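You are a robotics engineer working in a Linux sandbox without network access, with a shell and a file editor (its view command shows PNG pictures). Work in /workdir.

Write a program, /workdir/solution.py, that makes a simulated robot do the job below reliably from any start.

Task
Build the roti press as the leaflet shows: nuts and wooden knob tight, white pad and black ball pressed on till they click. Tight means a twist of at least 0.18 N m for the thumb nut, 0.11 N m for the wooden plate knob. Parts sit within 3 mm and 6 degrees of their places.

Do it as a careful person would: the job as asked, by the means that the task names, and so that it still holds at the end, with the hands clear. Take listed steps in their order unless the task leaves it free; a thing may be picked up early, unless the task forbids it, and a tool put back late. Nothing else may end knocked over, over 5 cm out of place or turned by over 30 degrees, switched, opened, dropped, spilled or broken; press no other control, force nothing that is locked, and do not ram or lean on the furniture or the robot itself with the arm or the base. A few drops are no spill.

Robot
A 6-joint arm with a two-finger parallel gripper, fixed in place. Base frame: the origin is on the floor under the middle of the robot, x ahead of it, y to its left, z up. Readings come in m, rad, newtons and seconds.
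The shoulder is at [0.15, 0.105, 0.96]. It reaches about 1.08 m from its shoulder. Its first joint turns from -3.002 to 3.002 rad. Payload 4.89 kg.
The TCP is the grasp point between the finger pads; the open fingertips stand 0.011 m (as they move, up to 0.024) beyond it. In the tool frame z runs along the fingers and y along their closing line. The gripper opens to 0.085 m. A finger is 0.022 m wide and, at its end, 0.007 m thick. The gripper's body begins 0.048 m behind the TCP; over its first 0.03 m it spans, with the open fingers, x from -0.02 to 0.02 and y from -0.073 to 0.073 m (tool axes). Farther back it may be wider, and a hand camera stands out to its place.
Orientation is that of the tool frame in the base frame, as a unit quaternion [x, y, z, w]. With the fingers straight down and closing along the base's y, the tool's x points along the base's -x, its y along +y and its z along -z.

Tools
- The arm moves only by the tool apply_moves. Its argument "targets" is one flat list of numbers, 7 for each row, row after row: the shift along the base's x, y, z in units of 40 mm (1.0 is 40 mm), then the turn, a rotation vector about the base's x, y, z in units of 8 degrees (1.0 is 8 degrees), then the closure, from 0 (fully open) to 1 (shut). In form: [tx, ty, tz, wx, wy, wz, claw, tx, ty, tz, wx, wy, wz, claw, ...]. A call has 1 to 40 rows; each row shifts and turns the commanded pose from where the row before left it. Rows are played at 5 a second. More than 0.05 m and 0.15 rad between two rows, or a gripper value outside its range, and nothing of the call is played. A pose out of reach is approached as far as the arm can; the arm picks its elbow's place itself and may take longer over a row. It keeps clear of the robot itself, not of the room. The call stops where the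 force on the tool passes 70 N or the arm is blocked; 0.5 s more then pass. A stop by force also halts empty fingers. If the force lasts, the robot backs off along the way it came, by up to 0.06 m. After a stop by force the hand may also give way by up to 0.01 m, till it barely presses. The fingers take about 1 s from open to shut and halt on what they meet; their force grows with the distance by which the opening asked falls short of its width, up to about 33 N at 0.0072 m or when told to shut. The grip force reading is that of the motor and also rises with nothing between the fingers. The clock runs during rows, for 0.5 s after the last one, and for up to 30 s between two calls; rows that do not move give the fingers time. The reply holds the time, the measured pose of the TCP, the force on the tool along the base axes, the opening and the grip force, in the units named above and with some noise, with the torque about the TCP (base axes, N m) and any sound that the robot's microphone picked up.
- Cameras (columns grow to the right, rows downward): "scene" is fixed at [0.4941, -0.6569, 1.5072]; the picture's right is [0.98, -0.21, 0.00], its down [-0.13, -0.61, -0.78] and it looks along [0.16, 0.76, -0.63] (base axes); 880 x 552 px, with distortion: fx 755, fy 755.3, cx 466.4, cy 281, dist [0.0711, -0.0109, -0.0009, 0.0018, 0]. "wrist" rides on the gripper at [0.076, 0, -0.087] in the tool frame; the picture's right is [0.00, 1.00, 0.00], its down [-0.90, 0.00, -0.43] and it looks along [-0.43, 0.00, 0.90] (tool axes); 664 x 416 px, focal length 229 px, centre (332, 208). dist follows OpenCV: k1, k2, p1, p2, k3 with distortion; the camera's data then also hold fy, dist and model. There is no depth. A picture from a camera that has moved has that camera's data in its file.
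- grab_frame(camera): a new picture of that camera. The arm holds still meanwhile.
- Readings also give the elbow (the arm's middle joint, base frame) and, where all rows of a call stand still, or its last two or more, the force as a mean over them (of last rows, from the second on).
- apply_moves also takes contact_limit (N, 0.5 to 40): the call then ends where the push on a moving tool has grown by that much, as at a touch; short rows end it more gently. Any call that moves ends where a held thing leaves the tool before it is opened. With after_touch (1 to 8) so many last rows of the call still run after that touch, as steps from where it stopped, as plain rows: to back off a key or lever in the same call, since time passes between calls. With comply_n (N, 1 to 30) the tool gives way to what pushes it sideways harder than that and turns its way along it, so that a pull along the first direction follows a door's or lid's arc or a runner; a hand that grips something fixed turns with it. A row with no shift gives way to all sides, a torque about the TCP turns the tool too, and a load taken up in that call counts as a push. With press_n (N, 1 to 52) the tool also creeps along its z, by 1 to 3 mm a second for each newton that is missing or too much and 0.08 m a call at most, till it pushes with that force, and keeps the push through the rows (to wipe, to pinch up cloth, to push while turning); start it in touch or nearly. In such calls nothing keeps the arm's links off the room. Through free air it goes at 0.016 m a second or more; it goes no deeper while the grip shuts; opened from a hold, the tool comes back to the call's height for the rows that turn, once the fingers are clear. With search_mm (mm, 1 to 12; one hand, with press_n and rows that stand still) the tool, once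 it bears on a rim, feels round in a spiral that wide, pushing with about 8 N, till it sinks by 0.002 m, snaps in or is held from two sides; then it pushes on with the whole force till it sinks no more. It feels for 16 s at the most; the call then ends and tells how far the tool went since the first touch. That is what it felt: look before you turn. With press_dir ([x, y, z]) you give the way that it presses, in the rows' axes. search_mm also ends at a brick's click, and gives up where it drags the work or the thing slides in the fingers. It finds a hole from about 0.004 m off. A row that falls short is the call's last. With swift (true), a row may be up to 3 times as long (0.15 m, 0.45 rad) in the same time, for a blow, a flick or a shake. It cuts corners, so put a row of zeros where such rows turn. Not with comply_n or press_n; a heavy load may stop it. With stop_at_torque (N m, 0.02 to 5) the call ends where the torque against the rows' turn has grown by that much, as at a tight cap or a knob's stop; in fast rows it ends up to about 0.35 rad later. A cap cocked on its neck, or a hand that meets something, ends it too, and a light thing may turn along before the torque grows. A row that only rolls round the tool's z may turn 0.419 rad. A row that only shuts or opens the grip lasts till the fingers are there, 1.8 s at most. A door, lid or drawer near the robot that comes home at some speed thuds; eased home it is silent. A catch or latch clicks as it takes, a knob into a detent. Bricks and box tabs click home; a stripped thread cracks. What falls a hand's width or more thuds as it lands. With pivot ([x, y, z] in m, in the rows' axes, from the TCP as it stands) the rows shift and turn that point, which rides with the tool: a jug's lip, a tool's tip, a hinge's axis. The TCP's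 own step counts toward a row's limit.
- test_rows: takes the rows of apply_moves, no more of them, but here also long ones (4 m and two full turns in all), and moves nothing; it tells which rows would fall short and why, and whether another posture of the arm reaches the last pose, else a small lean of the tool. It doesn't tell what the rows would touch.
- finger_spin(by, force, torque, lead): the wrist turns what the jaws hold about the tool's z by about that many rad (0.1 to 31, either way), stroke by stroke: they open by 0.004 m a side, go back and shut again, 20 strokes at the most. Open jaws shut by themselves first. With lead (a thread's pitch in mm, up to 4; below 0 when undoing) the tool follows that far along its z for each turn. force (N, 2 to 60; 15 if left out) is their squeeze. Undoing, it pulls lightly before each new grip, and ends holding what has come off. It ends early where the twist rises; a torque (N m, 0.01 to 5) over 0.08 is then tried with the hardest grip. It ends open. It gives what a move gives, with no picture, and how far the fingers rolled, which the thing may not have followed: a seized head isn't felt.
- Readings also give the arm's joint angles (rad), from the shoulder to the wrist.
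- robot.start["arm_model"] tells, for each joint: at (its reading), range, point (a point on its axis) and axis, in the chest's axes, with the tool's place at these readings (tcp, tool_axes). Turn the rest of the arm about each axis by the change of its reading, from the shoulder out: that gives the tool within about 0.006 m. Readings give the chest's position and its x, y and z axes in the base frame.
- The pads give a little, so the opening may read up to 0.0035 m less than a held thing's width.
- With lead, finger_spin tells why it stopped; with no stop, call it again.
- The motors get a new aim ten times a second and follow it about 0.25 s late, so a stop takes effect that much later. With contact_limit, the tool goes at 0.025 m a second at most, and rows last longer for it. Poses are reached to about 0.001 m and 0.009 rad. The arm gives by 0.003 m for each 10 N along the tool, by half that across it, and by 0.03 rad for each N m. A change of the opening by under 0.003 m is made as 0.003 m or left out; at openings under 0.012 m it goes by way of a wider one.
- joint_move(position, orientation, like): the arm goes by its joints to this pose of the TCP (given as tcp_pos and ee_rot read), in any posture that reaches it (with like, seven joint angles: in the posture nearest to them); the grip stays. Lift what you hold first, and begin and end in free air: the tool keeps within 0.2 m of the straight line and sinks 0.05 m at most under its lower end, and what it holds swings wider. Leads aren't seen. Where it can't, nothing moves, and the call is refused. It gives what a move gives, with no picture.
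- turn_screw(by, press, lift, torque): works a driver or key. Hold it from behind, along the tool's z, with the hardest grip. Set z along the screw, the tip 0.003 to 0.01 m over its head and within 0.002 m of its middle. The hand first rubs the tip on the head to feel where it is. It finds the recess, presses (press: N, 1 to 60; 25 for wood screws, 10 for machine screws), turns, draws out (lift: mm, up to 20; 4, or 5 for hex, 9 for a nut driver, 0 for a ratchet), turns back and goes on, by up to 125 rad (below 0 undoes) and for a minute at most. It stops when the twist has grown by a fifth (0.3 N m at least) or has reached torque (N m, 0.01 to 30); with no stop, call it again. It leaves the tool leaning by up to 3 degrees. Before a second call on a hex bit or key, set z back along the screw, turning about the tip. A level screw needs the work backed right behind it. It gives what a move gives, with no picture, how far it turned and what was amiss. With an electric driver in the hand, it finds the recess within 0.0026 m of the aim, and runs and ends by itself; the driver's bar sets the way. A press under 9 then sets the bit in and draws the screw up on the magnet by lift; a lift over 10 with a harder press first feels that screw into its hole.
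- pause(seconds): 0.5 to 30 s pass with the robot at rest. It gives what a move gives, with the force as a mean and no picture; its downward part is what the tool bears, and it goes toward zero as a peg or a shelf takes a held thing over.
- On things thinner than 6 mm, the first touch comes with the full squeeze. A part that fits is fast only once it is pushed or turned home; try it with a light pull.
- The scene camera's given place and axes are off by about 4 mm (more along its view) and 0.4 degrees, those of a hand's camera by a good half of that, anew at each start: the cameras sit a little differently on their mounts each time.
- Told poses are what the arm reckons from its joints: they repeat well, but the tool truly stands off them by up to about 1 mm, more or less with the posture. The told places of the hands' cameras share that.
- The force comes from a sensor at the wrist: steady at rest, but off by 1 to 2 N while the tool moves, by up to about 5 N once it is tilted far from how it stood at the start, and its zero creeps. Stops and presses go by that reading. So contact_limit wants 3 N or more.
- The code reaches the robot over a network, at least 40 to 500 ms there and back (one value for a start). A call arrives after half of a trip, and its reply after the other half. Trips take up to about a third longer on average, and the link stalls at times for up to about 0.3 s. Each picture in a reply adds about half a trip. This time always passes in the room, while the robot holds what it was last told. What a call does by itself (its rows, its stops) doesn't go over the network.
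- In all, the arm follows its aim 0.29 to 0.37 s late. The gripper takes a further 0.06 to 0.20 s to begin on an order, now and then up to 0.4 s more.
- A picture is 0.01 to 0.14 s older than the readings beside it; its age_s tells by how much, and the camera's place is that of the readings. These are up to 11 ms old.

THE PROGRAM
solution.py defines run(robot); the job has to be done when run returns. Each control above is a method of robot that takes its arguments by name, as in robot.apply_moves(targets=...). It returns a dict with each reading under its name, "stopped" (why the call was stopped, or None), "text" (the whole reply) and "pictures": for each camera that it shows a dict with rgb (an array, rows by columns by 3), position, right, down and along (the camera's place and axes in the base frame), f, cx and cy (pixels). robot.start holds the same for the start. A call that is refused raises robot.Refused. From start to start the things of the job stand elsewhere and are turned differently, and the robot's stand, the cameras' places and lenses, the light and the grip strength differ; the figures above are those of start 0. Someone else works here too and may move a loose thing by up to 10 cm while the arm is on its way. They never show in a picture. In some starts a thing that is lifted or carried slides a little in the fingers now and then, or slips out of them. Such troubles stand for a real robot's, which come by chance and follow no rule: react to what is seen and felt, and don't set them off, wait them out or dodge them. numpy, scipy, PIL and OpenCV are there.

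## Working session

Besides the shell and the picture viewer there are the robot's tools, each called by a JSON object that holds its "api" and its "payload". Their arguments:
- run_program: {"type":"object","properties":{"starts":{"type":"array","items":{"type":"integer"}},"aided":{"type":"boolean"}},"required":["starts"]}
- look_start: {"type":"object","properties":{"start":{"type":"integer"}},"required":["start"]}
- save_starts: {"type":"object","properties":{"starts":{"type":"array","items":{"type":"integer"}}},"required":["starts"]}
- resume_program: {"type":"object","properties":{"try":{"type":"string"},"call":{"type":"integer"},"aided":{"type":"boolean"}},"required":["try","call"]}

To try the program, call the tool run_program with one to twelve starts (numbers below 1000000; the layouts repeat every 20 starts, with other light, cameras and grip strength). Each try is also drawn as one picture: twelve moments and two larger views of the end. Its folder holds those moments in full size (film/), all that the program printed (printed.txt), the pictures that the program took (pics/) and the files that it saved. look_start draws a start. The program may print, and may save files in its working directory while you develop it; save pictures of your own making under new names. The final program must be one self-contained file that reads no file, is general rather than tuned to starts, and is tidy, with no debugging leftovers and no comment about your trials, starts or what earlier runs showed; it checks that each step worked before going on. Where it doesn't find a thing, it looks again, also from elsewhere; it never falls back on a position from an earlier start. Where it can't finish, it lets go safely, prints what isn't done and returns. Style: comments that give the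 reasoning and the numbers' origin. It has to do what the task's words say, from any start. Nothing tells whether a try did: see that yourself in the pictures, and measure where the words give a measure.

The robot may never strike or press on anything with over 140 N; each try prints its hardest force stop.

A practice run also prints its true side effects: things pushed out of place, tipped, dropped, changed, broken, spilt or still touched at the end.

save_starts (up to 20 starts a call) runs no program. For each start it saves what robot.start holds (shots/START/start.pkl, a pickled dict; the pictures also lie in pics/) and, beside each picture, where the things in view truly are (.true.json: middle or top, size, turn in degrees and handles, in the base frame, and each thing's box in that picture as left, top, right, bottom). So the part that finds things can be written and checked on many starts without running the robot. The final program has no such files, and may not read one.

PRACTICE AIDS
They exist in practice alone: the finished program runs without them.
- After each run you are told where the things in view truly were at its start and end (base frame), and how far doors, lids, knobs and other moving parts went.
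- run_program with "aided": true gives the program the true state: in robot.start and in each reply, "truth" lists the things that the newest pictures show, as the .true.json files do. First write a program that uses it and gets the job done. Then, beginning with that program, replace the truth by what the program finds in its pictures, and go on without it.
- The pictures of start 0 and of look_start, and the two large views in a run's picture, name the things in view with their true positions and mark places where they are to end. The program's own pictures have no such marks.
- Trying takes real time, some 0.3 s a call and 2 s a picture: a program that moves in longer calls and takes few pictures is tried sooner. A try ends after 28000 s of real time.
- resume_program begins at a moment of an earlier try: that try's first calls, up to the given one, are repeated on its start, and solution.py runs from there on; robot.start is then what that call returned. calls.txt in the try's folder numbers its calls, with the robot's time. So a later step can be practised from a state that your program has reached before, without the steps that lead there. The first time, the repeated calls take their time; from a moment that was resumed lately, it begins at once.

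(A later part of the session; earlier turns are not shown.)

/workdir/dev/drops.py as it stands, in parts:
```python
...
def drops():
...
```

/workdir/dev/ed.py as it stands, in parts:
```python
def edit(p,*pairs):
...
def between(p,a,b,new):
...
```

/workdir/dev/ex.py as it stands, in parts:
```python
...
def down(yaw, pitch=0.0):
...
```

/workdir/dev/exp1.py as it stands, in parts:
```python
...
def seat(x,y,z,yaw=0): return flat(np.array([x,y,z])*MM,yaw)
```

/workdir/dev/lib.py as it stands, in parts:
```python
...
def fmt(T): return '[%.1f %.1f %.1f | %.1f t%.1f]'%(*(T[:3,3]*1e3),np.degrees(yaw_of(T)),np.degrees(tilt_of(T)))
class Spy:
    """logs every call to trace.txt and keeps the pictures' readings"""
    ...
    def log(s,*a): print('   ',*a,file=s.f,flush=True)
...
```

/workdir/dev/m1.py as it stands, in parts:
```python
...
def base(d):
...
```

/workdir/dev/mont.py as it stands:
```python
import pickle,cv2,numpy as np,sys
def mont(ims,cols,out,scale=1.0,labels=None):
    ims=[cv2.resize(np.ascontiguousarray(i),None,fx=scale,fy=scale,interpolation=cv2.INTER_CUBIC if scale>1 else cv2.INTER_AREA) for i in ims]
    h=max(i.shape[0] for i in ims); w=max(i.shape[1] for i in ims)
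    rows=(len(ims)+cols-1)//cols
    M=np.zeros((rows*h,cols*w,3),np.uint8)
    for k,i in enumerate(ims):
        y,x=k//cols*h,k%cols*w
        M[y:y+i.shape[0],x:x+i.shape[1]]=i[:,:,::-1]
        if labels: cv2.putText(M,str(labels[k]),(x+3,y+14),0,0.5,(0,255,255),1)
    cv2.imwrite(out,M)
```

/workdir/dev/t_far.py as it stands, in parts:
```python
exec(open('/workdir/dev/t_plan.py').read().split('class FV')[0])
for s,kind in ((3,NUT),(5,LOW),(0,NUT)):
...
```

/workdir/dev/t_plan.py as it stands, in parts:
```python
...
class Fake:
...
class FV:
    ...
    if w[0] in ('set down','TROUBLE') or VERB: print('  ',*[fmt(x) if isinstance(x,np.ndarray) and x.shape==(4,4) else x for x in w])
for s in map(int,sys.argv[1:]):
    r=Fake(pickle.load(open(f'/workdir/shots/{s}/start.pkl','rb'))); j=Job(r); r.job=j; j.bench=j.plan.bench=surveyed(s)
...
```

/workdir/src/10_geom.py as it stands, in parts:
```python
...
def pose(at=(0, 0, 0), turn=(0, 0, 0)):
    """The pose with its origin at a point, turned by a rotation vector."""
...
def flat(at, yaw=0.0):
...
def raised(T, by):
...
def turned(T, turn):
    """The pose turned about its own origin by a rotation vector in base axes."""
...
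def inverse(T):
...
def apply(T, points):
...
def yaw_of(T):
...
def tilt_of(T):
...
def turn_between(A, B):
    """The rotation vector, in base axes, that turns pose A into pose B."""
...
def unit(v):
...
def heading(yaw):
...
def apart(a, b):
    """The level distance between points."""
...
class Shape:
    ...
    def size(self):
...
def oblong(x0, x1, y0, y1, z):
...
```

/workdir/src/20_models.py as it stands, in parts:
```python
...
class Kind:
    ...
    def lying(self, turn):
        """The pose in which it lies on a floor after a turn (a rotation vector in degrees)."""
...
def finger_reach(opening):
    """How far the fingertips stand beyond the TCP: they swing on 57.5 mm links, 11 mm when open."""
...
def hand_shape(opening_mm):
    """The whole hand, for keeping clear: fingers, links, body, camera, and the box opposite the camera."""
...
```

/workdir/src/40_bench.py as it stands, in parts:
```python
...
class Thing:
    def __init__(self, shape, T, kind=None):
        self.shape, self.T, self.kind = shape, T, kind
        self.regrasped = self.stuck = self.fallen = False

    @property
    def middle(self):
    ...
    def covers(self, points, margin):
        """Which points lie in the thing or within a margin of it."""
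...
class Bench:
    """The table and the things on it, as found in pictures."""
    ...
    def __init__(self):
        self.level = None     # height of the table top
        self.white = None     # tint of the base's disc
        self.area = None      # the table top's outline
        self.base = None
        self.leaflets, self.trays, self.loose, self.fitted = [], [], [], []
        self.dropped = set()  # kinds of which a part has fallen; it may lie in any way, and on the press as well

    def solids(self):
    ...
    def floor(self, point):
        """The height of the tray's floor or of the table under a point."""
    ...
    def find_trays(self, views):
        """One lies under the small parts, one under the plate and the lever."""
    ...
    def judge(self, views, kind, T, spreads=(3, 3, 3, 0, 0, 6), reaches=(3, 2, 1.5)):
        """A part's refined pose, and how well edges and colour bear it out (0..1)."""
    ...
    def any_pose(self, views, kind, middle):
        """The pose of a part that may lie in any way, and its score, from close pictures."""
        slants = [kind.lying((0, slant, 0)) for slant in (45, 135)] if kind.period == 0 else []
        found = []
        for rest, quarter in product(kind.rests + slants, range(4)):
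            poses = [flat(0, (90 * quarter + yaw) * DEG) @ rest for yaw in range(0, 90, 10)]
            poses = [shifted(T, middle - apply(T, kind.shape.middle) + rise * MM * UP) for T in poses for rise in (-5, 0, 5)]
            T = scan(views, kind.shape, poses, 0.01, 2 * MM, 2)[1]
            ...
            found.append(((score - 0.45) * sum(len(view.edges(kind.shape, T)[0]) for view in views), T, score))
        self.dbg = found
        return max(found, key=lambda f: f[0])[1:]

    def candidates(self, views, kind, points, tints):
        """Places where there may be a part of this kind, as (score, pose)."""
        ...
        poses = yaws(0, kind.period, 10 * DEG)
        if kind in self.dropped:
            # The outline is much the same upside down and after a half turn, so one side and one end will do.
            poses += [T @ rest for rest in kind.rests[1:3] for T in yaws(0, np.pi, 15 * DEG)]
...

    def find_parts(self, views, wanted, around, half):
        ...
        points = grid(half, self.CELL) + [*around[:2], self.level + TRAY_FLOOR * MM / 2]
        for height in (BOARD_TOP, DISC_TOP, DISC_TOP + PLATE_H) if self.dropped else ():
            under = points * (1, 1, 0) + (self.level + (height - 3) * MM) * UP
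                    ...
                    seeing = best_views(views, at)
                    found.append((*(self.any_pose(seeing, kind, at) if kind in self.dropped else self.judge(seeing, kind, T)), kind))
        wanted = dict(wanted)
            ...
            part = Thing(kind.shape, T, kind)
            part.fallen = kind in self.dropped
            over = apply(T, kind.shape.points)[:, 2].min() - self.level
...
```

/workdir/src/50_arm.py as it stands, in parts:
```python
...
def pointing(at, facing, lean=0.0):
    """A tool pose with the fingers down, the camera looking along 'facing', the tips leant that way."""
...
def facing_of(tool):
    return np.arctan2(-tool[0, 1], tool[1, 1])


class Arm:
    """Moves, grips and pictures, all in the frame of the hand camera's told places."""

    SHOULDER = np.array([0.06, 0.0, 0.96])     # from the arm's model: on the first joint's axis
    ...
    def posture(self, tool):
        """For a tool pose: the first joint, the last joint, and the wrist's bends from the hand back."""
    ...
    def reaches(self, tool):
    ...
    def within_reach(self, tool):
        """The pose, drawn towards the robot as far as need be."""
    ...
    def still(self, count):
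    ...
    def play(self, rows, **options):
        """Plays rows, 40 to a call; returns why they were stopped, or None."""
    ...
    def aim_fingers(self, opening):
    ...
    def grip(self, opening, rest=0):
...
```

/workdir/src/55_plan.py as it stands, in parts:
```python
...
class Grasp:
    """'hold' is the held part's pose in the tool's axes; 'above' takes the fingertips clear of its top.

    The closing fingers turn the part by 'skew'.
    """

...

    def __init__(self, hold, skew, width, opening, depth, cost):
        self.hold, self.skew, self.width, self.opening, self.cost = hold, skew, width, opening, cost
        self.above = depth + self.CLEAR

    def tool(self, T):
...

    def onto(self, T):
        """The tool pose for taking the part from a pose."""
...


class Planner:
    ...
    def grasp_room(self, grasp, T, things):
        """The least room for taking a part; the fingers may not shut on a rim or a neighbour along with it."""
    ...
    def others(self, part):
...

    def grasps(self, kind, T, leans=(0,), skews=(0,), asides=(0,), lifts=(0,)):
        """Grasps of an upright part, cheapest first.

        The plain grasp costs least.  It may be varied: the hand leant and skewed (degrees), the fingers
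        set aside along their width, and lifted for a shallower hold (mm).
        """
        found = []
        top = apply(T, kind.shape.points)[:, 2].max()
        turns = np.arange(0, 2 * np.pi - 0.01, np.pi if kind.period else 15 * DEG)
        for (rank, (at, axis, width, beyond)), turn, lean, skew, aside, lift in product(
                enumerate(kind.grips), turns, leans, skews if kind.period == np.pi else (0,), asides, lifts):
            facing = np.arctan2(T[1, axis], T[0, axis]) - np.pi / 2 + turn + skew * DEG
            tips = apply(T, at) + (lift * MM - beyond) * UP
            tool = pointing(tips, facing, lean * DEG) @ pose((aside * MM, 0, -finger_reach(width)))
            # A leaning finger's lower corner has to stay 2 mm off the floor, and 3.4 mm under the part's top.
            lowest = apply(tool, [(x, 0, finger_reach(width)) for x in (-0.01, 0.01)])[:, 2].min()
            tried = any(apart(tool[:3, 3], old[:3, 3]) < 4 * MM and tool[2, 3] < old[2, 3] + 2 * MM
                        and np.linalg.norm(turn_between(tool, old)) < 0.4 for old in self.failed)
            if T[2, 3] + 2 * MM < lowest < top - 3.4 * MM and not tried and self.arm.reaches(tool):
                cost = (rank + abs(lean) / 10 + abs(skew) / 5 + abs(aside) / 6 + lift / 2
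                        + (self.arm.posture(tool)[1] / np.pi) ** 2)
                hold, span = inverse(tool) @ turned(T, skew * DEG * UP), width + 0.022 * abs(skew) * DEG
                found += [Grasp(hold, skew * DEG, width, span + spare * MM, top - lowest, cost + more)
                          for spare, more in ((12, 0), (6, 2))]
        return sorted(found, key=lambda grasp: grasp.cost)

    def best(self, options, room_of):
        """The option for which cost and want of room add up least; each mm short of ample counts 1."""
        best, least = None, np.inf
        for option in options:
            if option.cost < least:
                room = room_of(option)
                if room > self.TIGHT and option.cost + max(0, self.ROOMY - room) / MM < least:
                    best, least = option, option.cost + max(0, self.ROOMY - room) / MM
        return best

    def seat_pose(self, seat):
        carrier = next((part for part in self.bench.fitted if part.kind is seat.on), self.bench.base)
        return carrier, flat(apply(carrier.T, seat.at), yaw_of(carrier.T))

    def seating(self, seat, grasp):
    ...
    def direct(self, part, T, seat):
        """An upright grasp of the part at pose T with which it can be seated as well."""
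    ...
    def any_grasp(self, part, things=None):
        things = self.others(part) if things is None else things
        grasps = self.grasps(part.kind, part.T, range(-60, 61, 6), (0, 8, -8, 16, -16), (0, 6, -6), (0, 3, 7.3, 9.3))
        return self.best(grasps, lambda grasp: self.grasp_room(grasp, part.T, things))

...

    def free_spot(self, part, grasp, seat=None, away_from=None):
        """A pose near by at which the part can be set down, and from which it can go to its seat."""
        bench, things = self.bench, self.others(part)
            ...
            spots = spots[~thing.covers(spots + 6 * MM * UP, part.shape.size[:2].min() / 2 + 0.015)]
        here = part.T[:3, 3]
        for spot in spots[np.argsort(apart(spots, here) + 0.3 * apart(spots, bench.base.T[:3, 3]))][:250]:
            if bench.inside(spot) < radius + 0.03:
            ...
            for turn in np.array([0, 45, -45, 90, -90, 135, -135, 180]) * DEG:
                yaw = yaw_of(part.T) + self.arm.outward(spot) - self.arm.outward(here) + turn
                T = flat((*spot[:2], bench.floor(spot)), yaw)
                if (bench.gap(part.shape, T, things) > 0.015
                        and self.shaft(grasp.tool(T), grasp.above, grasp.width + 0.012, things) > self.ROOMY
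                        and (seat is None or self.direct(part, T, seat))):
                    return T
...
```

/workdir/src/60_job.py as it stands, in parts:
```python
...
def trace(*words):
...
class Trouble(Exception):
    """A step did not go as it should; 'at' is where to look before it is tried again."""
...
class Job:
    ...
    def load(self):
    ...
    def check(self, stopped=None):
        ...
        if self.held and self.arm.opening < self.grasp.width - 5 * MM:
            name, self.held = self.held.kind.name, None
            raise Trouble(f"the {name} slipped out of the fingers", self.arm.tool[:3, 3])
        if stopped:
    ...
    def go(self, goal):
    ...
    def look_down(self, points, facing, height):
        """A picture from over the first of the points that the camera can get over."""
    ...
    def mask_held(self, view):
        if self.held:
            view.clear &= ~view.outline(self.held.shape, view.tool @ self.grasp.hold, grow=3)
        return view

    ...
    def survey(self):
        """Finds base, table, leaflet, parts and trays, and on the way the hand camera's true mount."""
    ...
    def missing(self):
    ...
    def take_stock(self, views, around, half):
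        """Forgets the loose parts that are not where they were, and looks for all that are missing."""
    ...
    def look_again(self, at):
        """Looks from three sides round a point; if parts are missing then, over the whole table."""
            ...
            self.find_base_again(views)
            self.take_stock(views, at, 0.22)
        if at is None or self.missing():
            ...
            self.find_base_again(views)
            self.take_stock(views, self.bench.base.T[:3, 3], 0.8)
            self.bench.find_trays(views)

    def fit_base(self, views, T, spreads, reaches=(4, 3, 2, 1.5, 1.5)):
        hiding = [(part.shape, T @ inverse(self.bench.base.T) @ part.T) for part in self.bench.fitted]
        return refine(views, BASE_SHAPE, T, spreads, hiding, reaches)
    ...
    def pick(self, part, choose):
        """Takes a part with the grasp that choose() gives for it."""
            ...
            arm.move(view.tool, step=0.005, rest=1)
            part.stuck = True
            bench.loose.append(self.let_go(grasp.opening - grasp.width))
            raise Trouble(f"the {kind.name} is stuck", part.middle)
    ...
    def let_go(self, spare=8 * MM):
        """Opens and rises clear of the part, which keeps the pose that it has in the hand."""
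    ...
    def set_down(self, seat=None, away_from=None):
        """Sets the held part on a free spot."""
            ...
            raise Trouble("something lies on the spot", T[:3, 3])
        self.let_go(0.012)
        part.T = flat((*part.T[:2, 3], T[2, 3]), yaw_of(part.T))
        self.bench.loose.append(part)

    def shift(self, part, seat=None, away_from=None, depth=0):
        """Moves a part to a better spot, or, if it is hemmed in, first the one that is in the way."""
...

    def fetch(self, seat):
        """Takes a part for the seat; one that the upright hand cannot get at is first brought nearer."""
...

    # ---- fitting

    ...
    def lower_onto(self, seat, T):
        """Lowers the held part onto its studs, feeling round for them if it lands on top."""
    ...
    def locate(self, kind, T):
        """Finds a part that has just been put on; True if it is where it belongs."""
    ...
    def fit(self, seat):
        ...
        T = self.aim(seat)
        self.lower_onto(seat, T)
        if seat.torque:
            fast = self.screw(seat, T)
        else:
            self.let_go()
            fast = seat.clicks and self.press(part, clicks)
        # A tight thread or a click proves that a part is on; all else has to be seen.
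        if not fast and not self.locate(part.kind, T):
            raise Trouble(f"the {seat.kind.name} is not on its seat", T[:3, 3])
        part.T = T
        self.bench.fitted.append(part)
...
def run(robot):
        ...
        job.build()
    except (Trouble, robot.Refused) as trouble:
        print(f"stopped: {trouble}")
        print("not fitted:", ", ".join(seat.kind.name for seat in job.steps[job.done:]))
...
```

```bash
cd /workdir && rm -rf dev/src_v3 && cp -r src dev/src_v3 && cat dev/ed.py && cat dev/drops.py dev/t_fallen2.py && cat dev/lib.py | head -80
```

```text
def edit(p,*pairs):
    p='/workdir/src/'+p; s=open(p).read()
    for a,b in pairs:
        assert s.count(a)==1,(a,s.count(a))
        s=s.replace(a,b)
    open(p,'w').write(s)
def between(p,a,b,new):
    p='/workdir/src/'+p; s=open(p).read(); assert s.count(a)==1,(a,s.count(a))
    i=s.index(a); j=s.index(b,i) if b else len(s)
    open(p,'w').write(s[:i]+new+s[j:])
exec(open('/workdir/dev/lib.py').read())
def drops():
    for f in sorted(glob.glob('/workdir/runs/*/drops.pkl')):
        d=pickle.load(open(f,'rb')); V=views_of(os.path.dirname(f),d['mount'])
        for i,x in enumerate(d['drops']):
            x['name']=f.split('/')[-2]+':%d'%i; x['d']=d
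            x['get']=lambda k,x=x,V=V:[V[n] for n in sorted(V) if x[k][0]<n<=x[k][1]]
            yield x
def patch(v,p,half=0.04,size=200):
    c=v.project(p); h=half/v.pixel_size(p); s=size/(2*h)
    M=np.array([[s,0,size/2-s*c[0]],[0,s,size/2-s*c[1]]])
    return cv2.warpAffine((255*(v.rgb/255)**0.7).astype(np.uint8),M,(size,size),flags=cv2.INTER_CUBIC),M
exec(open('/workdir/dev/drops.py').read())
K={k.name:k for k in KINDS}; ims=[]
sel=int(sys.argv[1]); prev={}
for n,x in enumerate(drops()):
    t=x['truth']; run=x['name'].split(':')[0]; d=x['d']
    b=Bench(); b.white,b.level,b.area=d['white'],d['level'],d['area']; k=K[x['kind']]; b.base=Thing(BASE_SHAPE,d['base']); b.leaflets=[Thing(LEAFLET_SHAPE,T) for T in d['leaf']]; b.trays=[Thing(TRAY_SHAPE,T) for T in d['trays']]
    loose=x.get('loose') or next((y['loose'] for y in d['drops'][d['drops'].index(x):] if 'loose' in y),[]) if False else x.get('loose',prev.get(run,[]))
    prev[run]=loose
    if n%2!=sel: continue
    b.loose=[Thing(K[a].shape,T,K[a]) for a,T in loose if t or a!=k.name]
    i=int(x['name'].split(':')[1])
    for y in d['drops'][:i]:
        if y['truth']: b.fitted.append(Thing(Shape().lathe([(9,-7),(9,7)],sides=8),flat(y['truth']['centre'])))
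    b.dropped={k}; vs=[b.mask_leaflet(v) for v in x['get']('wide')]; m=len(b.loose)
    t0=time.time(); f=b.find_parts(vs,{k:1},x['at'],0.25)
    p=b.loose[m] if len(b.loose)>m else None
    off=apart(p.middle,np.array(t['centre']))*1e3 if p and t else -1
    print('MISS' if not p else 'BAD ' if off>6 else '    ',x['name'][4:],k.name,t and t['tilt'],p and 'got %.0f score %.2f off %.0f'%(np.degrees(tilt_of(p.T)),p.score,off),'others',np.array(sorted([s for T,s,_ in f if not p or apart(apply(T,k.shape.middle),p.middle)>0.012])[::-1][:2]),'%.0fs'%(time.time()-t0),flush=True)
    if p and not t: cv2.imwrite('/tmp/lost_%s.png'%x['name'].replace(':','_'),np.hstack([cv2.resize(overlay(v,[(k.shape,p.T)],size=(200,200)),(200,200)) for v in vs])[:,:,::-1])
import sys,os,glob,pickle,time,json
for f in sorted(glob.glob('/workdir/src/*.py')): exec(compile(open(f).read(),f,'exec'))
sys.path.insert(0,'/workdir/dev')
from mont import mont
np.set_printoptions(precision=2,suppress=True,linewidth=200)
def overlay(v,items,pad=12,scale=3,size=None,masked=False,box=None):
    P=np.vstack([v.edges(S,T,masked=masked)[1] for S,T in items]+[np.zeros((0,2))])
    if box is None:
        lo=np.clip(P.min(0)-pad,0,np.array(v.rgb.shape[1::-1])-20).astype(int); hi=np.maximum(np.minimum(P.max(0)+pad,v.rgb.shape[1::-1]).astype(int),lo+20)
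    else: lo,hi=np.array(box[:2]),np.array(box[2:])
    im=v.rgb[lo[1]:hi[1],lo[0]:hi[0]]; im=(255*(im/255)**0.7).astype(np.uint8)
    if size: scale=min(size[0]/im.shape[1],size[1]/im.shape[0])
    im=cv2.resize(im,None,fx=scale,fy=scale,interpolation=cv2.INTER_CUBIC)
    for p in P.clip(-5e3,5e3): cv2.circle(im,tuple(np.rint(((p-lo+.5)*scale-.5)*4).astype(int)),3,(0,255,0),-1,cv2.LINE_AA,2)
    return im
def fmt(T): return '[%.1f %.1f %.1f | %.1f t%.1f]'%(*(T[:3,3]*1e3),np.degrees(yaw_of(T)),np.degrees(tilt_of(T)))
class Spy:
    """logs every call to trace.txt and keeps the pictures' readings"""
    def __init__(s,robot):
        s.r=robot; s.start=robot.start; s.Refused=robot.Refused; s.f=open('trace.txt','w'); s.n=0; s.last=robot.start; s.truth=robot.start.get('truth'); s.meta={}
    def __getattr__(s,name):
        def call(**kw):
            t=time.time(); r=getattr(s.r,name)(**kw); s.n+=1
            if r.get('truth'): s.truth=r['truth']
            k={a:(round(b,3) if isinstance(b,float) else b) for a,b in kw.items() if a!='targets'}
            if 'targets' in kw:
                a=np.array(kw['targets']).reshape(-1,7); k['d']='%d:%s/%s/c%.2f'%(len(a),a[:,:3].sum(0)*40,a[:,3:6].sum(0)*8,a[-1,6])
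            if 'tcp_pos' in r:
                s.last=r
                ex=[l for l in r['text'].split('\n') if not l.startswith(('t:','tcp_pos','ee_rot','contact_force','wrist_torque','gripper_','joint angles','elbow','chest','joints allow','mean force'))]
                print('#%d'%s.n,name[:6],k,'t%.0f'%r['t'],np.array(r['tcp_pos'])*1e3,'F',np.array(r.get('mean force',r['contact_force'])),'M',np.array(r['wrist_torque']),'w%.1f/%.0f'%(r['gripper_width']*1e3,r['gripper_force']),*ex,file=s.f,flush=True)
            else:
                print('#%d'%s.n,name,k,file=s.f,flush=True)
                s.meta[s.n]=dict(opening=s.last['gripper_width'],tcp=s.last['tcp_pos'],q=s.last['ee_rot'],truth=r.get('truth'))
                json.dump(s.meta,open('meta.json','w'))
            return r
        return call
    def log(s,*a): print('   ',*a,file=s.f,flush=True)
def views_of(run,mount=None):
    """{spy number: View} for the wrist pictures of a run"""
    meta=json.load(open(run+'/meta.json')); out={}
    files=sorted(f for f in glob.glob(run+'/pics/*_*.png') if not os.path.basename(f).startswith('000'))
    files.sort(key=lambda f:int(os.path.basename(f).split('_')[0]))
    class D(dict):
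        def __getitem__(s,n):
            f=dict.__getitem__(s,n); c=json.load(open(f[:-4]+'.json')); c['rgb']=cv2.imread(f)[:,:,::-1].copy()
            return View(c,mount,meta[str(n)]['opening']) if 'wrist' in f else View(c)
    return D(zip(sorted(map(int,meta)),files[-len(meta):]))
def offline_survey(run,parts=True):
    """redoes the survey's perception from a run's pictures"""
    V=views_of(run); tr=open(run+'/trace.txt').read().split('stock')[0]
    ns=[int(l.split()[0][1:]) for l in tr.split('\n') if 'grab_frame' in l]
    vs=[V[n] for n in ns]; fan,close,outer=vs[:4],vs[4:8],vs[8:]
    b=Bench(); base=[float(x) for x in tr.split(' base [')[1].split(' t0')[0].replace('|','').split()]
    M,q=b.calibrate(close+fan,flat(np.array(base[:3])*MM,base[3]*DEG))
    for v in outer: v.set_mount(M)
    b.find_leaflet(fan); views=[b.mask_leaflet(v) for v in fan+outer]; b.find_table(views)
    if parts: b.find_parts(views,{k:k.count for k in KINDS},b.base.T[:3,3],0.8); b.find_trays(views)
    return b,views,M
```

```bash
cd /workdir && cat > /tmp/e1.py <<'EOF'
exec(open('/workdir/dev/ed.py').read())
edit('40_bench.py',
("        self.regrasped = self.stuck = self.fallen = False\n",
 "        self.regrasped = self.fallen = False   # a fallen part is not known to stand upright\n        self.snags = 0\n"),
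("        self.dropped = set()  # kinds of which a part has fallen; it may lie in any way, and on the press as well\n",
 "        self.upset = False    # something has fallen: parts may lie in any way, and on the press as well\n"),
("        self.dbg = found\n",""),
("        if kind in self.dropped:\n","        if self.upset:\n"),
("if self.dropped else ():","if self.upset else ():"),
("(self.any_pose(seeing, kind, at) if kind in self.dropped else self.judge(seeing, kind, T)), kind))",
 "(self.any_pose(seeing, kind, at) if self.upset else self.judge(seeing, kind, T)), kind))"),
("part.fallen = kind in self.dropped","part.fallen = self.upset"),
)
edit('50_arm.py',
("""    return np.arctan2(-tool[0, 1], tool[1, 1])
""","""    return np.arctan2(-tool[0, 1], tool[1, 1])


def lean_of(tool):
    return np.arctan2(-tool[2, 0], -tool[2, 2])
"""))
edit('55_plan.py',
("""    The closing fingers turn the part by 'skew'.
""","""    The closing fingers turn the part by 'skew'.  'rest' is the way in which it would be set down.
"""),
("""        self.above = depth + self.CLEAR
""","""        self.above, self.rest = depth + self.CLEAR, np.eye(4)
"""))
between('55_plan.py',"    def grasps(self","    def best(self",'''    def grasps(self, kind, T, leans=(0,), skews=(0,), asides=(0,), lifts=(0,)):
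        """Grasps of a part at pose T, cheapest first.

        The plain grasp costs least.  It may be varied: the hand leant and skewed (degrees), the fingers
        set aside along their width, and lifted for a shallower hold (mm).
        """
        found = []
        heights = apply(T, kind.shape.points)[:, 2]
        rolled = kind.period == 0 and np.sin(tilt_of(T)) > 0.1   # then it can only be taken across its axis
        turns = np.arange(0, 2 * np.pi - 0.01, np.pi if kind.period or rolled else 15 * DEG)
        for (rank, (at, axis, width, beyond)), turn, lean, skew, aside, lift in product(
                enumerate(kind.grips), turns, leans, skews if kind.period == np.pi else (0,), asides, lifts):
            across = apply(flat(0, turn + skew * DEG), unit(np.cross(UP, T[:3, 2])) if rolled else T[:3, axis])
            facing, slope = np.arctan2(-across[0], across[1]), across[2] * np.cos(turn)
            tips = apply(T, at) + (lift * MM - beyond) * UP
            tool = turned(pointing(tips, facing, lean * DEG), slope * heading(facing))
            tool = tool @ pose((aside * MM, 0, -finger_reach(width)))
            # The fingers' lowest corner has to stay 2 mm off the floor, and 3.4 mm under the part's top.
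            lowest = apply(tool, oblong(-0.01, 0.01, -width / 2, width / 2, finger_reach(width)))[:, 2].min()
            if abs(slope) > 0.4 or not heights.min() + 2 * MM < lowest < heights.max() - 3.4 * MM:
                continue
            tried = any(apart(tool[:3, 3], old[:3, 3]) < 4 * MM and tool[2, 3] < old[2, 3] + 2 * MM
                        and np.linalg.norm(turn_between(tool, old)) < 0.4 for old in self.failed)
            if not tried and self.arm.reaches(tool):
                cost = (rank + abs(lean) / 10 + abs(skew) / 5 + abs(aside) / 6 + lift / 2
                        + (self.arm.posture(tool)[1] / np.pi) ** 2)
                hold, span = inverse(tool) @ turned(T, skew * DEG * UP), width + 0.022 * abs(skew) * DEG
                found += [Grasp(hold, skew * DEG, width, span + spare * MM, heights.max() - lowest, cost + more)
                          for spare, more in ((12, 0), (6, 2))]
        return sorted(found, key=lambda grasp: grasp.cost)

    def rightings(self, kind, T):
        """Grasps of a fallen part, those first with which it can be set down nearest to upright.

        The hand takes it leaning one way and sets it down leaning the other, which gives a quarter
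        turn.  Beyond 55 degrees one way and 45 the other, the hand's box or its camera meets the table.
        """
        found = []
        for grasp in self.grasps(kind, T, range(-55, 46, 5), (0,), (0, 4, -4, 8, -8), (0, 3, 6, 9, 12, 15)):
            x, _, z = apply(grasp.hold, kind.grips[0][0])
            covered = min(0.01 - abs(x), finger_reach(grasp.width) - z)   # how far the pads overlap the grip point
            for turn in (0, 90, -90, 180) if covered > 1.5 * MM else ():
                rest = kind.lying(turn * unit(grasp.hold[1, :3] * (1, 1, 0)))
                tool = grasp.tool(rest)
                # A finger may meet the table 1.5 mm before the part does; the plan keeps it 2.1 mm off.
                rise = max(0, 2.1 * MM - apply(tool, hand_shape(round(grasp.width / MM)).points)[:, 2].min())
                if -57 * DEG < lean_of(tool) < 47 * DEG and rise < 3.6 * MM:
                    grasp.rest = raised(rest, rise)
                    grasp.cost = grasp.cost / 4 + abs(turn) / 3 + (max(0, 7 * MM - covered) + rise) / MM
                    found.append(grasp)
                    break
        return sorted(found, key=lambda grasp: grasp.cost)

''')
edit('55_plan.py',
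("""        grasps = self.grasps(part.kind, part.T, range(-60, 61, 6), (0, 8, -8, 16, -16), (0, 6, -6), (0, 3, 7.3, 9.3))
""","""        grasps = (self.rightings(part.kind, part.T) if part.fallen else
                  self.grasps(part.kind, part.T, range(-60, 61, 6), (0, 8, -8, 16, -16), (0, 6, -6), (0, 3, 7.3, 9.3)))
"""),
("""    def free_spot(self""","""    def leads_on(self, part, T, seat):
        \"\"\"Can the part go from pose T to its seat, or at least be turned nearer to upright?\"\"\"
        if tilt_of(T) < 0.1:
            return self.direct(part, T, seat)
        grasps = [grasp for grasp in self.rightings(part.kind, T) if tilt_of(grasp.rest) < tilt_of(T) - 1]
        return self.best(grasps, lambda grasp: self.grasp_room(grasp, T, self.others(part)))

    def free_spot(self"""),
("and from which it can go to its seat.","and from which it can go on to its seat."),
("""        here = part.T[:3, 3]
""","""        here, now = part.T[:3, 3], facing_of(grasp.tool(part.T)) - facing_of(grasp.tool(grasp.rest))
"""),
("""                yaw = yaw_of(part.T) + self.arm.outward(spot) - self.arm.outward(here) + turn
                T = flat((*spot[:2], bench.floor(spot)), yaw)
""","""                yaw = now + self.arm.outward(spot) - self.arm.outward(here) + turn
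                T = flat((*spot[:2], bench.floor(spot)), yaw) @ grasp.rest
"""),
("(seat is None or self.direct(part, T, seat))","(seat is None or self.leads_on(part, T, seat))"),
)
edit('60_job.py',
("""            name, self.held = self.held.kind.name, None
""","""            name, self.held, self.bench.upset = self.held.kind.name, None, True
"""),
("self.take_stock(views, at, 0.22)","self.take_stock(views, at, 0.25)   # a part that is dropped bounces up to 0.2 m"),
("""            self.take_stock(views, self.bench.base.T[:3, 3], 0.8)
            self.bench.find_trays(views)
""","""            self.take_stock(views, self.bench.base.T[:3, 3], 0.8)
            if self.missing() and not self.bench.upset:
                self.bench.upset = True
                self.take_stock(views, self.bench.base.T[:3, 3], 0.8)
"""),
("""            part.stuck = True
""","""            part.snags += 1
            self.plan.failed.append(tool)
"""),
("""        self.let_go(0.012)
        part.T = flat((*part.T[:2, 3], T[2, 3]), yaw_of(part.T))
        self.bench.loose.append(part)
""","""        self.bench.loose.append(self.let_go(0.012))
        part.T = T
"""),
)
between('60_job.py',"    def fetch(self","    # ---- fitting",'''    def inspect(self, part):
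        """Looks at a fallen part from three sides to see how it lies."""
        at, outward = part.middle, self.arm.outward(part.middle)
        self.arm.aim_fingers(0.085)
        views = [self.look_down([at - 0.07 * heading(outward + turn * DEG), at], outward + turn * DEG / 3,
                                max(0.17, 1.2 * part.shape.size.max())) for turn in (-120, 0, 120)]
        part.T, score = self.bench.any_pose(views, part.kind, at)
        trace('inspected', part.kind.name, part.T, score)
        if score < 0.5:
            self.bench.loose.remove(part)
            raise Trouble(f"the fallen {part.kind.name} is not where it seemed to be")
        if tilt_of(part.T) < 7 * DEG:   # the tilt is seen to 6 degrees
            part.T, part.fallen = flat(part.T[:3, 3], yaw_of(part.T)), False

    def fetch(self, seat):
        """Takes a part for the seat; one that has fallen over or is hard to get at is first put right."""
        bench = self.bench
        for _ in range(7):
            for part in [part for part in bench.loose if part.fallen and part.kind is seat.kind]:
                self.inspect(part)
            parts = sorted((part for part in bench.loose if part.kind is seat.kind and part.snags < 2),
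                           key=lambda part: (part.snags, apart(part.middle, Arm.SHOULDER)))
            # One that lies on the press would be in the way of the others.
            parts = [part for part in parts if bench.base.covers(part.middle[None], 0.03)[0]] or parts
            if not parts:
                raise Trouble(f"no {seat.kind.name} that can be taken is in sight")
            for part in parts:
                if not part.fallen and self.plan.direct(part, part.T, seat):
                    return self.pick(part, lambda: self.plan.direct(part, part.T, seat))
            self.shift(next((part for part in parts if self.plan.any_grasp(part)), parts[0]), seat)
        raise Trouble(f"no {seat.kind.name} can be grasped upright")

''')
edit('60_job.py',
("""        self.lower_onto(seat, T)
        if seat.torque:
""","""        try:
            self.lower_onto(seat, T)
        except Trouble:
            # A part that slips out right over its seat may land on it.
            if self.held or part in self.bench.loose or not self.locate(part.kind, T):
                raise
            self.arm.aim_fingers(self.grasp.opening)
            self.go(raised(self.grasp.tool(T), seat.slide + self.grasp.above))
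        if seat.torque:
"""),
("""            self.let_go()
            fast = seat.clicks""","""            if self.held:
                self.let_go()
            fast = seat.clicks"""),
("""    except (Trouble, robot.Refused) as trouble:
        print(f"stopped: {trouble}")""","""    except Exception as trouble:   # whatever went wrong, the hand still has to be cleared
        trace(__import__('traceback').format_exc())
        print(f"stopped: {trouble}")"""),
("""    except (Trouble, robot.Refused) as trouble:
        print(f"could not""","""    except (Trouble, robot.Refused) as trouble:
        print(f"could not"""),
)
EOF
python3 /tmp/e1.py && sed -i 's/b.dropped={k}/b.upset=True/' dev/t_fallen2.py && grep -n "dbg\|dropped" dev/t_*.py src/*.py | head
```

```text
dev/t_fallen.py:9:    best=max(f[0] for f in b.dbg); rival=max([f[0] for f in b.dbg if f[1][:3,2]@T[:3,2]<0.8]+[-99])
src/60_job.py:138:            self.take_stock(views, at, 0.25)   # a part that is dropped bounces up to 0.2 m
```

```bash
cd /workdir && cat > /tmp/e2.py <<'EOF'
exec(open('/workdir/dev/ed.py').read())
edit('60_job.py',
("""                self.take_stock(views, self.bench.base.T[:3, 3], 0.8)

""","""                self.take_stock(views, self.bench.base.T[:3, 3], 0.8)
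            self.bench.find_trays(views)

"""))
EOF
python3 /tmp/e2.py
cat > dev/mk_fallen.py <<'EOF'
exec(open('/workdir/dev/drops.py').read())
K={k.name:k for k in KINDS}; out=[]
for x in drops():
    t=x['truth']; d=x['d']
    if not t or t['centre'][2]<0.7: continue
    b=Bench(); b.white,b.level=d['white'],d['level']; k=K[x['kind']]
    T,s=b.any_pose(x['get']('close'),k,np.array(t['centre']))
    out.append(dict(name=x['name'],kind=k.name,T=T,score=s,tilt=t['tilt'],loose=x['loose'],**{a:d[a] for a in ('white','level','area','base','leaf','trays')}))
    print(x['name'],k.name,t['tilt'],'%.0f %.2f'%(np.degrees(tilt_of(T)),s),flush=True)
pickle.dump(out,open('/workdir/dev/fallen.pkl','wb'))
EOF
cat > dev/t_right.py <<'EOF'
src=open('/workdir/dev/t_plan.py').read(); exec(src[:src.index('for s in map')])
K={k.name:k for k in KINDS}
for n,x in enumerate(pickle.load(open('/workdir/dev/fallen.pkl','rb'))):
    if n%2!=int(sys.argv[1]) and len(sys.argv)<3 or len(sys.argv)>2 and str(n) not in sys.argv[2:]: continue
    k=K[x['kind']]
    b=Bench(); b.white,b.level,b.area=x['white'],x['level'],x['area']; b.base=Thing(BASE_SHAPE,x['base']); b.leaflets=[Thing(LEAFLET_SHAPE,T) for T in x['leaf']]; b.trays=[Thing(TRAY_SHAPE,T) for T in x['trays']]
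    b.loose=[Thing(K[a].shape,T,K[a]) for a,T in x['loose']]
    for p in b.loose: p.snags=2*(p.kind is k)
    part=Thing(k.shape,x['T'],k); part.fallen=True; b.loose.append(part)
    r=Fake(pickle.load(open('/workdir/shots/0/start.pkl','rb'))); j=Job(r); r.job=j; j.bench=j.plan.bench=b
    j.arm.look=lambda:FV(j.arm.tool); b.judge=lambda v,k,T,*a:(T,0.9); b.any_pose=lambda v,k,at:(part.T,0.9)
    pk=j.pick
    def pick(part,choose):
        g=choose(); r.width=g.width; T=g.onto(part.T); gx,_,gz=apply(g.hold,k.grips[0][0])
        print('  [%s%.0f>%.0f lean %.0f>%.0f w%.0f cov %.1f rise %.1f]'%('' if part.kind is k else part.kind.name+' ',np.degrees(tilt_of(part.T)),np.degrees(tilt_of(g.rest)),np.degrees(lean_of(T)),np.degrees(lean_of(g.tool(g.rest))),g.width*1e3,1e3*min(0.01-abs(gx),finger_reach(g.width)-gz),1e3*apply(g.rest,part.shape.points)[:,2].min()),end='')
        return pk(part,choose)
    j.pick=pick
    def trace(*w): pass
    seat=next(s for s in j.steps if s.kind is k); t=time.time()
    print(n,k.name,'z%.0f r%.2f'%((apply(part.T,k.shape.points)[:,2].min()-b.level)*1e3,apart(part.middle,Arm.SHOULDER)),end='')
    try: j.fetch(seat); print('  ok',end='')
    except Trouble as e: print('  TROUBLE',e,end='')
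    print(' %.0fs'%(time.time()-t),flush=True)
EOF
python3 dev/mk_fallen.py > /tmp/mk.txt; awk '{print $NF}' /tmp/mk.txt | sort | head -5
(python3 dev/t_right.py 0 > /tmp/r0.txt 2>&1 & python3 dev/t_right.py 1 > /tmp/r1.txt 2>&1; wait); sort -n /tmp/r0.txt /tmp/r1.txt
```

```text
0.52
0.73
0.75
0.76
0.77
Still running in the background as job /tmp/bash_jobs.1000/b5b367d4fe13 (pid 23860).
```

```bash
sort -n /tmp/r0.txt /tmp/r1.txt
```

```text
1 white pad z3 r0.57  [0>0 lean 0>0 w24 cov 6.0 rise 0.0]  ok 2s
3 cap z1 r0.63  [91>0 lean -50>41 w52 cov 1.5 rise 3.1]  [0>0 lean 0>0 w52 cov 5.4 rise 0.0]  ok 3s
5 cap z0 r0.54  [179>90 lean 35>-55 w20 cov 2.0 rise 0.0]  [90>0 lean -50>40 w20 cov 3.5 rise 0.4]  [0>0 lean 0>0 w52 cov 5.4 rise 0.0]  ok 6s
7 thumb nut z33 r0.59  [156>90 lean 30>-36 w26 cov 4.7 rise 1.3]  [90>0 lean 35>-55 w26 cov 2.0 rise 2.2]  [0>0 lean 0>0 w26 cov 8.4 rise 0.0]  ok 15s
9 low block z93 r0.56  [0>0 lean 0>0 w20 cov 6.0 rise 0.0]  ok 0s
11 tall block z0 r0.82  [99>90 lean 5>15 w52 cov 6.6 rise 0.3]  [90>0 lean 35>-55 w52 cov 3.3 rise 0.0]  [0>0 lean -0>-0 w20 cov 10.0 rise 0.0]  ok 6s
13 low block z0 r0.51  [90>90 lean -5>-5 w52 cov 5.5 rise 0.0]  [90>0 lean 35>-55 w52 cov 2.5 rise 0.0]  [0>0 lean 0>0 w20 cov 6.0 rise 0.0]  ok 13s
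15 cap z1 r0.59  [89>0 lean -50>39 w52 cov 1.5 rise 2.9]  [0>0 lean 0>0 w52 cov 5.4 rise 0.0]  ok 5s
17 white pad z2 r0.49  [180>90 lean -55>35 w24 cov 1.7 rise 0.0]  [90>0 lean 35>-55 w24 cov 4.9 rise 0.0]  [0>0 lean 0>0 w24 cov 9.0 rise 0.0]  ok 39s
19 thumb nut z4 r0.82  [0>0 lean -18>-18 w26 cov 5.1 rise 0.0]  [0>0 lean 0>0 w26 cov 8.4 rise 0.0]  ok 11s
21 thumb nut z21 r0.50  [50>0 lean -45>5 w26 cov 5.9 rise 0.0]  [0>0 lean 0>0 w26 cov 8.4 rise 0.0]  ok 10s
23 cap z-1 r0.62  [0>0 lean 0>0 w52 cov 5.4 rise 0.0]  ok 0s
```

```bash
cd /workdir && kill -- -$(cat /tmp/bash_jobs.1000/b5b367d4fe13/pid); cat > /tmp/prof.py <<'EOF'
import sys,signal,traceback
def h(s,f):
    print(); traceback.print_stack(f,limit=8)
    while f and f.f_code.co_name!='free_spot': f=f.f_back
    if f:
        L=f.f_locals; print(L['spot'],L['T'],L['grasp'].rest, L['part'].T)
    sys.exit()
signal.signal(signal.SIGALRM,h); signal.alarm(60)
exec(open('/workdir/dev/t_right.py').read())
EOF
(python3 /tmp/prof.py 0 0 > /tmp/r0.txt 2>&1 & python3 /tmp/prof.py 0 25 > /tmp/r1.txt 2>&1; wait); cat /tmp/r0.txt /tmp/r1.txt | cut -c1-200
```

```text
  File "/workdir/src/60_job.py", line 300, in shift
    return self.set_down(seat, away_from)
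  File "/workdir/src/60_job.py", line 279, in set_down
    T = self.plan.free_spot(part, grasp, seat, away_from)
  File "/workdir/src/55_plan.py", line 215, in free_spot
    and (seat is None or self.leads_on(part, T, seat))):
  File "/workdir/src/55_plan.py", line 193, in leads_on
    grasps = [grasp for grasp in self.rightings(part.kind, T) if tilt_of(grasp.rest) < tilt_of(T) - 1]
  File "/workdir/src/55_plan.py", line 129, in rightings
    for grasp in self.grasps(kind, T, range(-55, 46, 5), (0,), (0, 4, -4, 8, -8), (0, 3, 6, 9, 12, 15)):
  File "/workdir/src/55_plan.py", line 116, in grasps
    + (self.arm.posture(tool)[1] / np.pi) ** 2)
  File "/workdir/src/50_arm.py", line 62, in posture
    link = unit(np.cross(left, tool[:3, 2]))
  File "/workdir/src/10_geom.py", line 59, in unit
    return v / np.maximum(np.linalg.norm(v, axis=-1, keepdims=True), 1e-12)
0 thumb nut z44 r0.49  [178>180 lean -0>1 w26 cov 2.4 rise 0.4]
[0.58 0.18 0.74] [[-0.05  1.    0.    0.58]
 [ 1.    0.05 -0.    0.18]
 [-0.    0.   -1.    0.76]
 [ 0.    0.    0.    1.  ]] [[ 0.5   0.87  0.   -0.  ]
 [ 0.87 -0.5  -0.    0.  ]
 [-0.    0.   -1.    0.02]
 [ 0.    0.    0.    1.  ]] [[-0.94 -0.34  0.02  0.45]
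 [-0.34  0.94 -0.02  0.29]
 [-0.01 -0.03 -1.    0.82]
 [ 0.    0.    0.    1.  ]]
  File "/workdir/src/60_job.py", line 336, in fetch
    self.shift(next((part for part in parts if self.plan.any_grasp(part)), parts[0]), seat)
  File "/workdir/src/60_job.py", line 300, in shift
    return self.set_down(seat, away_from)
  File "/workdir/src/60_job.py", line 279, in set_down
    T = self.plan.free_spot(part, grasp, seat, away_from)
  File "/workdir/src/55_plan.py", line 215, in free_spot
    and (seat is None or self.leads_on(part, T, seat))):
  File "/workdir/src/55_plan.py", line 193, in leads_on
    grasps = [grasp for grasp in self.rightings(part.kind, T) if tilt_of(grasp.rest) < tilt_of(T) - 1]
  File "/workdir/src/55_plan.py", line 129, in rightings
    for grasp in self.grasps(kind, T, range(-55, 46, 5), (0,), (0, 4, -4, 8, -8), (0, 3, 6, 9, 12, 15)):
  File "/workdir/src/55_plan.py", line 118, in grasps
    found += [Grasp(hold, skew * DEG, width, span + spare * MM, heights.max() - lowest, cost + more)
    def _amax(a, axis=None, out=None, keepdims=False,
25 thumb nut z4 r0.72  [179>180 lean 0>-0 w26 cov 2.4 rise 0.2]
[ 0.8  -0.02  0.74] [[-0.58  0.82 -0.    0.8 ]
 [ 0.82  0.58  0.   -0.02]
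 [ 0.    0.   -1.    0.76]
 [ 0.    0.    0.    1.  ]] [[-0.5  -0.87 -0.    0.  ]
 [-0.87  0.5  -0.    0.  ]
 [ 0.    0.   -1.    0.02]
 [ 0.    0.    0.    1.  ]] [[-0.48  0.87  0.02  0.78]
 [ 0.87  0.48 -0.01 -0.1 ]
 [-0.01  0.01 -1.    0.78]
 [ 0.    0.    0.    1.  ]]
```

```bash
cd /workdir && cat > /tmp/e3.py <<'EOF'
exec(open('/workdir/dev/ed.py').read())
between('55_plan.py',"    def leads_on(self","    def free_spot(self","")
edit('55_plan.py',
("            if not tried and self.arm.reaches(tool):\n","            if not tried:\n"),
("(0,), (0, 4, -4, 8, -8), (0, 3, 6, 9, 12, 15)):","(0,), (0, 4, -4, 7, -7, 10, -10), (0, 2, 4, 6)):"),
("""            x, _, z = apply(grasp.hold, kind.grips[0][0])
            covered = min(0.01 - abs(x), finger_reach(grasp.width) - z)   # how far the pads overlap the grip point
            for turn in (0, 90, -90, 180) if covered > 1.5 * MM else ():
""","""            # How far the pads overlap the gripped face, which reaches at least 3 mm up and down the part.
            x, _, z = apply(grasp.hold, kind.grips[0][0] + np.outer((-3, 0, 3), MM * UP)).T
            covered = np.minimum(0.01 - np.abs(x), finger_reach(grasp.width) - z).max()
            for turn in (0, 90, -90, 180) if covered > 2.5 * MM else ():
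"""),
("""        here, now = part.T[:3, 3], facing_of(grasp.tool(part.T)) - facing_of(grasp.tool(grasp.rest))
""","""        here, now = part.T[:3, 3], facing_of(grasp.tool(part.T)) - facing_of(grasp.tool(grasp.rest))
        onward = [] if tilt_of(grasp.rest) < 1 else self.rightings(part.kind, grasp.rest)
        onward = [other for other in onward if tilt_of(other.rest) < tilt_of(grasp.rest) - 1][:40]

        def leads_on(T):
            if tilt_of(T) < 1:
                return self.direct(part, T, seat)
            return self.best(onward, lambda other: self.grasp_room(other, T, things))

"""),
("self.leads_on(part, T, seat)","leads_on(T)"),
)
EOF
python3 /tmp/e3.py
sed -i 's/1e3\*min(0.01-abs(gx),finger_reach(g.width)-gz)/1e3*max(min(0.01-abs(a),finger_reach(g.width)-c) for a,_,c in apply(g.hold,k.grips[0][0]+np.outer((-3,0,3),MM*UP)))/' dev/t_right.py
(timeout 560 python3 dev/t_right.py 0 > /tmp/r0.txt 2>&1 & timeout 560 python3 dev/t_right.py 1 > /tmp/r1.txt 2>&1; wait); sort -n /tmp/r0.txt /tmp/r1.txt | sed 's/\[0>0 lean -\?0>-\?0 w[0-9]* cov [0-9.]* rise 0.0\]/D/'
```

```text
0 thumb nut z44 r0.49  [178>90 lean -55>37 w26 cov 3.2 rise 0.4]  [90>0 lean 35>-55 w26 cov 5.3 rise 0.0]  D  ok 17s
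1 white pad z3 r0.57  D  ok 1s
2 thumb nut z-1 r0.62  D  ok 0s
3 cap z1 r0.63  [91>0 lean 35>-56 w52 cov 2.8 rise 2.0]  D  ok 2s
4 tall block z44 r0.55  D  ok 0s
5 cap z0 r0.54  [179>90 lean -45>45 w20 cov 4.5 rise 0.0]  [90>0 lean -55>35 w20 cov 5.6 rise 0.0]  D  ok 5s
6 cap z0 r0.57  [179>90 lean -45>45 w20 cov 4.5 rise 0.0]  [90>0 lean -55>35 w20 cov 5.6 rise 0.0]  D  ok 5s
7 thumb nut z33 r0.59  [156>90 lean 10>-56 w26 cov 6.8 rise 1.8]  [90>0 lean 35>-55 w26 cov 7.0 rise 2.2]  D  ok 10s
8 low block z-0 r0.62  D  ok 0s
9 low block z93 r0.56  D  ok 0s
10 cap z4 r0.75  D  ok 0s
11 tall block z0 r0.82  [99>90 lean -5>5 w52 cov 7.6 rise 0.4]  [90>0 lean 35>-55 w52 cov 4.9 rise 0.0]  D  ok 5s
12 thumb nut z4 r0.81  [103>90 lean -55>-42 w26 cov 6.8 rise 0.0]  [90>0 lean -55>35 w26 cov 7.3 rise 0.8]  D  ok 15s
13 low block z0 r0.51  [90>90 lean 0>0 w52 cov 7.0 rise 0.0]  [90>0 lean 35>-55 w52 cov 4.2 rise 0.0]  D  ok 8s
14 tall block z0 r0.67  D  ok 0s
15 cap z1 r0.59  [89>0 lean 35>-54 w52 cov 2.9 rise 1.9]  D  ok 2s
16 thumb nut z-1 r0.92  [177>90 lean -55>38 w26 cov 3.2 rise 0.7]  [90>0 lean 35>-55 w26 cov 5.3 rise 0.0]  D  ok 10s
17 white pad z2 r0.49  [180>90 lean -55>35 w24 cov 3.4 rise 1.0]  [90>0 lean 35>-55 w24 cov 5.8 rise 0.0]  D  ok 14s
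18 thumb nut z-1 r0.60  D  ok 0s
19 thumb nut z4 r0.82  [0>0 lean -18>-18 w26 cov 7.4 rise 0.0]  D  ok 7s
20 tall block z4 r0.71  D  ok 0s
21 thumb nut z21 r0.50  [50>0 lean -55>-5 w26 cov 6.7 rise 0.0]  D  ok 7s
22 cap z0 r0.57  [16>0 lean 0>-4 w52 cov 8.2 rise 0.5]  D  ok 2s
23 cap z-1 r0.62  D  ok 0s
24 cap z-0 r0.48  D  [0>0 lean 0>0 w52 cov 8.4 rise 0.0]  ok 11s
25 thumb nut z4 r0.72  [179>90 lean -55>36 w26 cov 3.1 rise 0.2]  [90>0 lean 35>-55 w26 cov 5.3 rise 0.0]  D  ok 9s
26 tall block z-0 r0.90  [180>90 lean 40>-50 w20 cov 7.1 rise 0.0]  [90>0 lean 35>-55 w20 cov 6.5 rise 0.0]  D  ok 7s
27 low block z-0 r0.60  [90>90 lean 0>0 w20 cov 9.0 rise 0.0]  [90>0 lean 35>-55 w20 cov 7.3 rise 0.0]  D  ok 11s
28 cap z-0 r0.52  D  ok 0s
29 cap z12 r0.53  D  ok 0s
30 white pad z3 r0.57  D  ok 0s
31 low block z32 r0.61  [0>0 lean 12>12 w52 cov 8.1 rise 0.0]  D  ok 19s
32 cap z-0 r0.61  D  ok 0s
33 thumb nut z3 r0.70  D  ok 0s
34 thumb nut z4 r0.63  D  [0>0 lean 0>0 w26 cov 10.0 rise 0.0]  ok 44s
35 tall block z-0 r0.56  D  ok 0s
36 cap z-1 r0.45  [89>0 lean 35>-54 w52 cov 2.9 rise 1.9]  D  ok 2s
37 thumb nut z4 r0.74  D  ok 0s
38 white pad z8 r0.47  [19>0 lean 0>-19 w24 cov 6.0 rise 0.0]  D  ok 22s
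39 cap z3 r0.63  D  ok 1s
40 thumb nut z4 r0.56  [42>0 lean 0>-42 w26 cov 8.0 rise 0.0]  D  ok 2s
41 tall block z0 r0.78  TROUBLE the tall block cannot be grasped 3s
42 thumb nut z32 r0.40  [179>90 lean -55>34 w26 cov 3.1 rise 0.0]  [90>0 lean 35>-55 w26 cov 5.3 rise 0.0]  D  ok 13s
43 low block z4 r0.65  D  ok 0s
44 thumb nut z4 r0.62  D  ok 0s
45 tall block z20 r0.78  D  ok 0s
46 cap z4 r0.54  [178>90 lean -50>38 w52 cov 2.8 rise 2.4]  [90>0 lean 35>-55 w52 cov 2.9 rise 2.0]  D  ok 5s
47 cap z0 r0.59  D  ok 0s
48 low block z44 r0.44  D  ok 0s
```

```bash
cd /workdir && cat > dev/exp_right.py <<'EOF'
exec(open('/workdir/dev/lib.py').read())
import traceback
NAMES={'low block':'low bearing block','tall block':'tall bearing block','cap':'bearing cap','thumb nut':'thumb nut','wooden knob':'wooden plate knob','white pad':'pressure pad','black ball':'lever ball'}
def run(robot):
    global trace
    r=Spy(robot)
    def trace(*words): r.log(*[fmt(w) if isinstance(w,np.ndarray) and w.shape==(4,4) else '%.2f'%w if isinstance(w,(float,np.floating)) else w for w in words])
    job=Job(r); job.survey(); arm,bench=job.arm,job.bench
    rng=np.random.default_rng(int(abs(bench.base.T[0,3])*1e6))
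    kinds=[NUT,CAP,KNOB,BALL,NUT,PAD,LOW,TALL]; rng.shuffle(kinds)
    for kind in kinds:
        try:
            seat=next(s for s in job.steps if s.kind is kind)
            for p in bench.loose: p.snags=0
            job.fetch(seat); part=job.held; g=job.grasp
            a,b=part.middle,bench.base.middle; share=rng.choice([0.05,0.25,0.45,0.6,0.9]); to=a+(b-a)*share+rng.normal(0,0.03,3); to[2]=bench.level+0.165
            way=unit((b-a)*[1,1,0])
            job.go(arm.within_reach(pointing(to-0.03*way,arm.outward(to)+rng.uniform(-1,1),rng.choice([-0.7,0.5]))))
            trace('=== drop',kind.name)
            rows=[arm.row(way*0.01)]; arm.aim_fingers(g.width+0.02); rows+=[arm.row(way*0.01)]*3+arm.still(5)
            job.held=None; arm.play(rows); bench.upset=True
            for p in bench.loose: p.snags=2*(p.kind is kind)
            trouble=Trouble('drop',arm.tool[:3,3]); log=[]; n0=r.n
            insp=job.inspect
            def inspect(p):
                try: insp(p)
                finally:
                    t=min([u for u in r.truth if u['name']==NAMES[kind.name]],key=lambda u:np.linalg.norm(np.array(u['centre'])-p.middle),default=None)
                    log.append('%.0f(%s)'%(np.degrees(tilt_of(p.T)),t['tilt'] if t and np.linalg.norm(np.array(t['centre'])-p.middle)<0.02 else '?'))
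            job.inspect=inspect
            for k in range(5):
                try:
                    if trouble.at is not None or not job.held: job.look_again(trouble.at)
                    if not job.held: job.fetch(seat)
                    log.append('HELD'); job.set_down(seat); break
                except Trouble as e:
                    trouble=e; log.append('<%s>'%e); trace('TROUBLE',e)
            del job.inspect
            print(kind.name,n0,*log)
            if job.missing():
                print('  missing',[k.name for k in job.missing()])
                for k,n in job.missing().items(): k.count-=n
        except Trouble as e:
            print(kind.name,'trouble',e)
            if job.held: job.held=None; arm.grip(0.085)
        except Exception: print(traceback.format_exc()[-500:]); break
EOF
cp dev/exp_right.py solution.py
```

```text
(no output)
```

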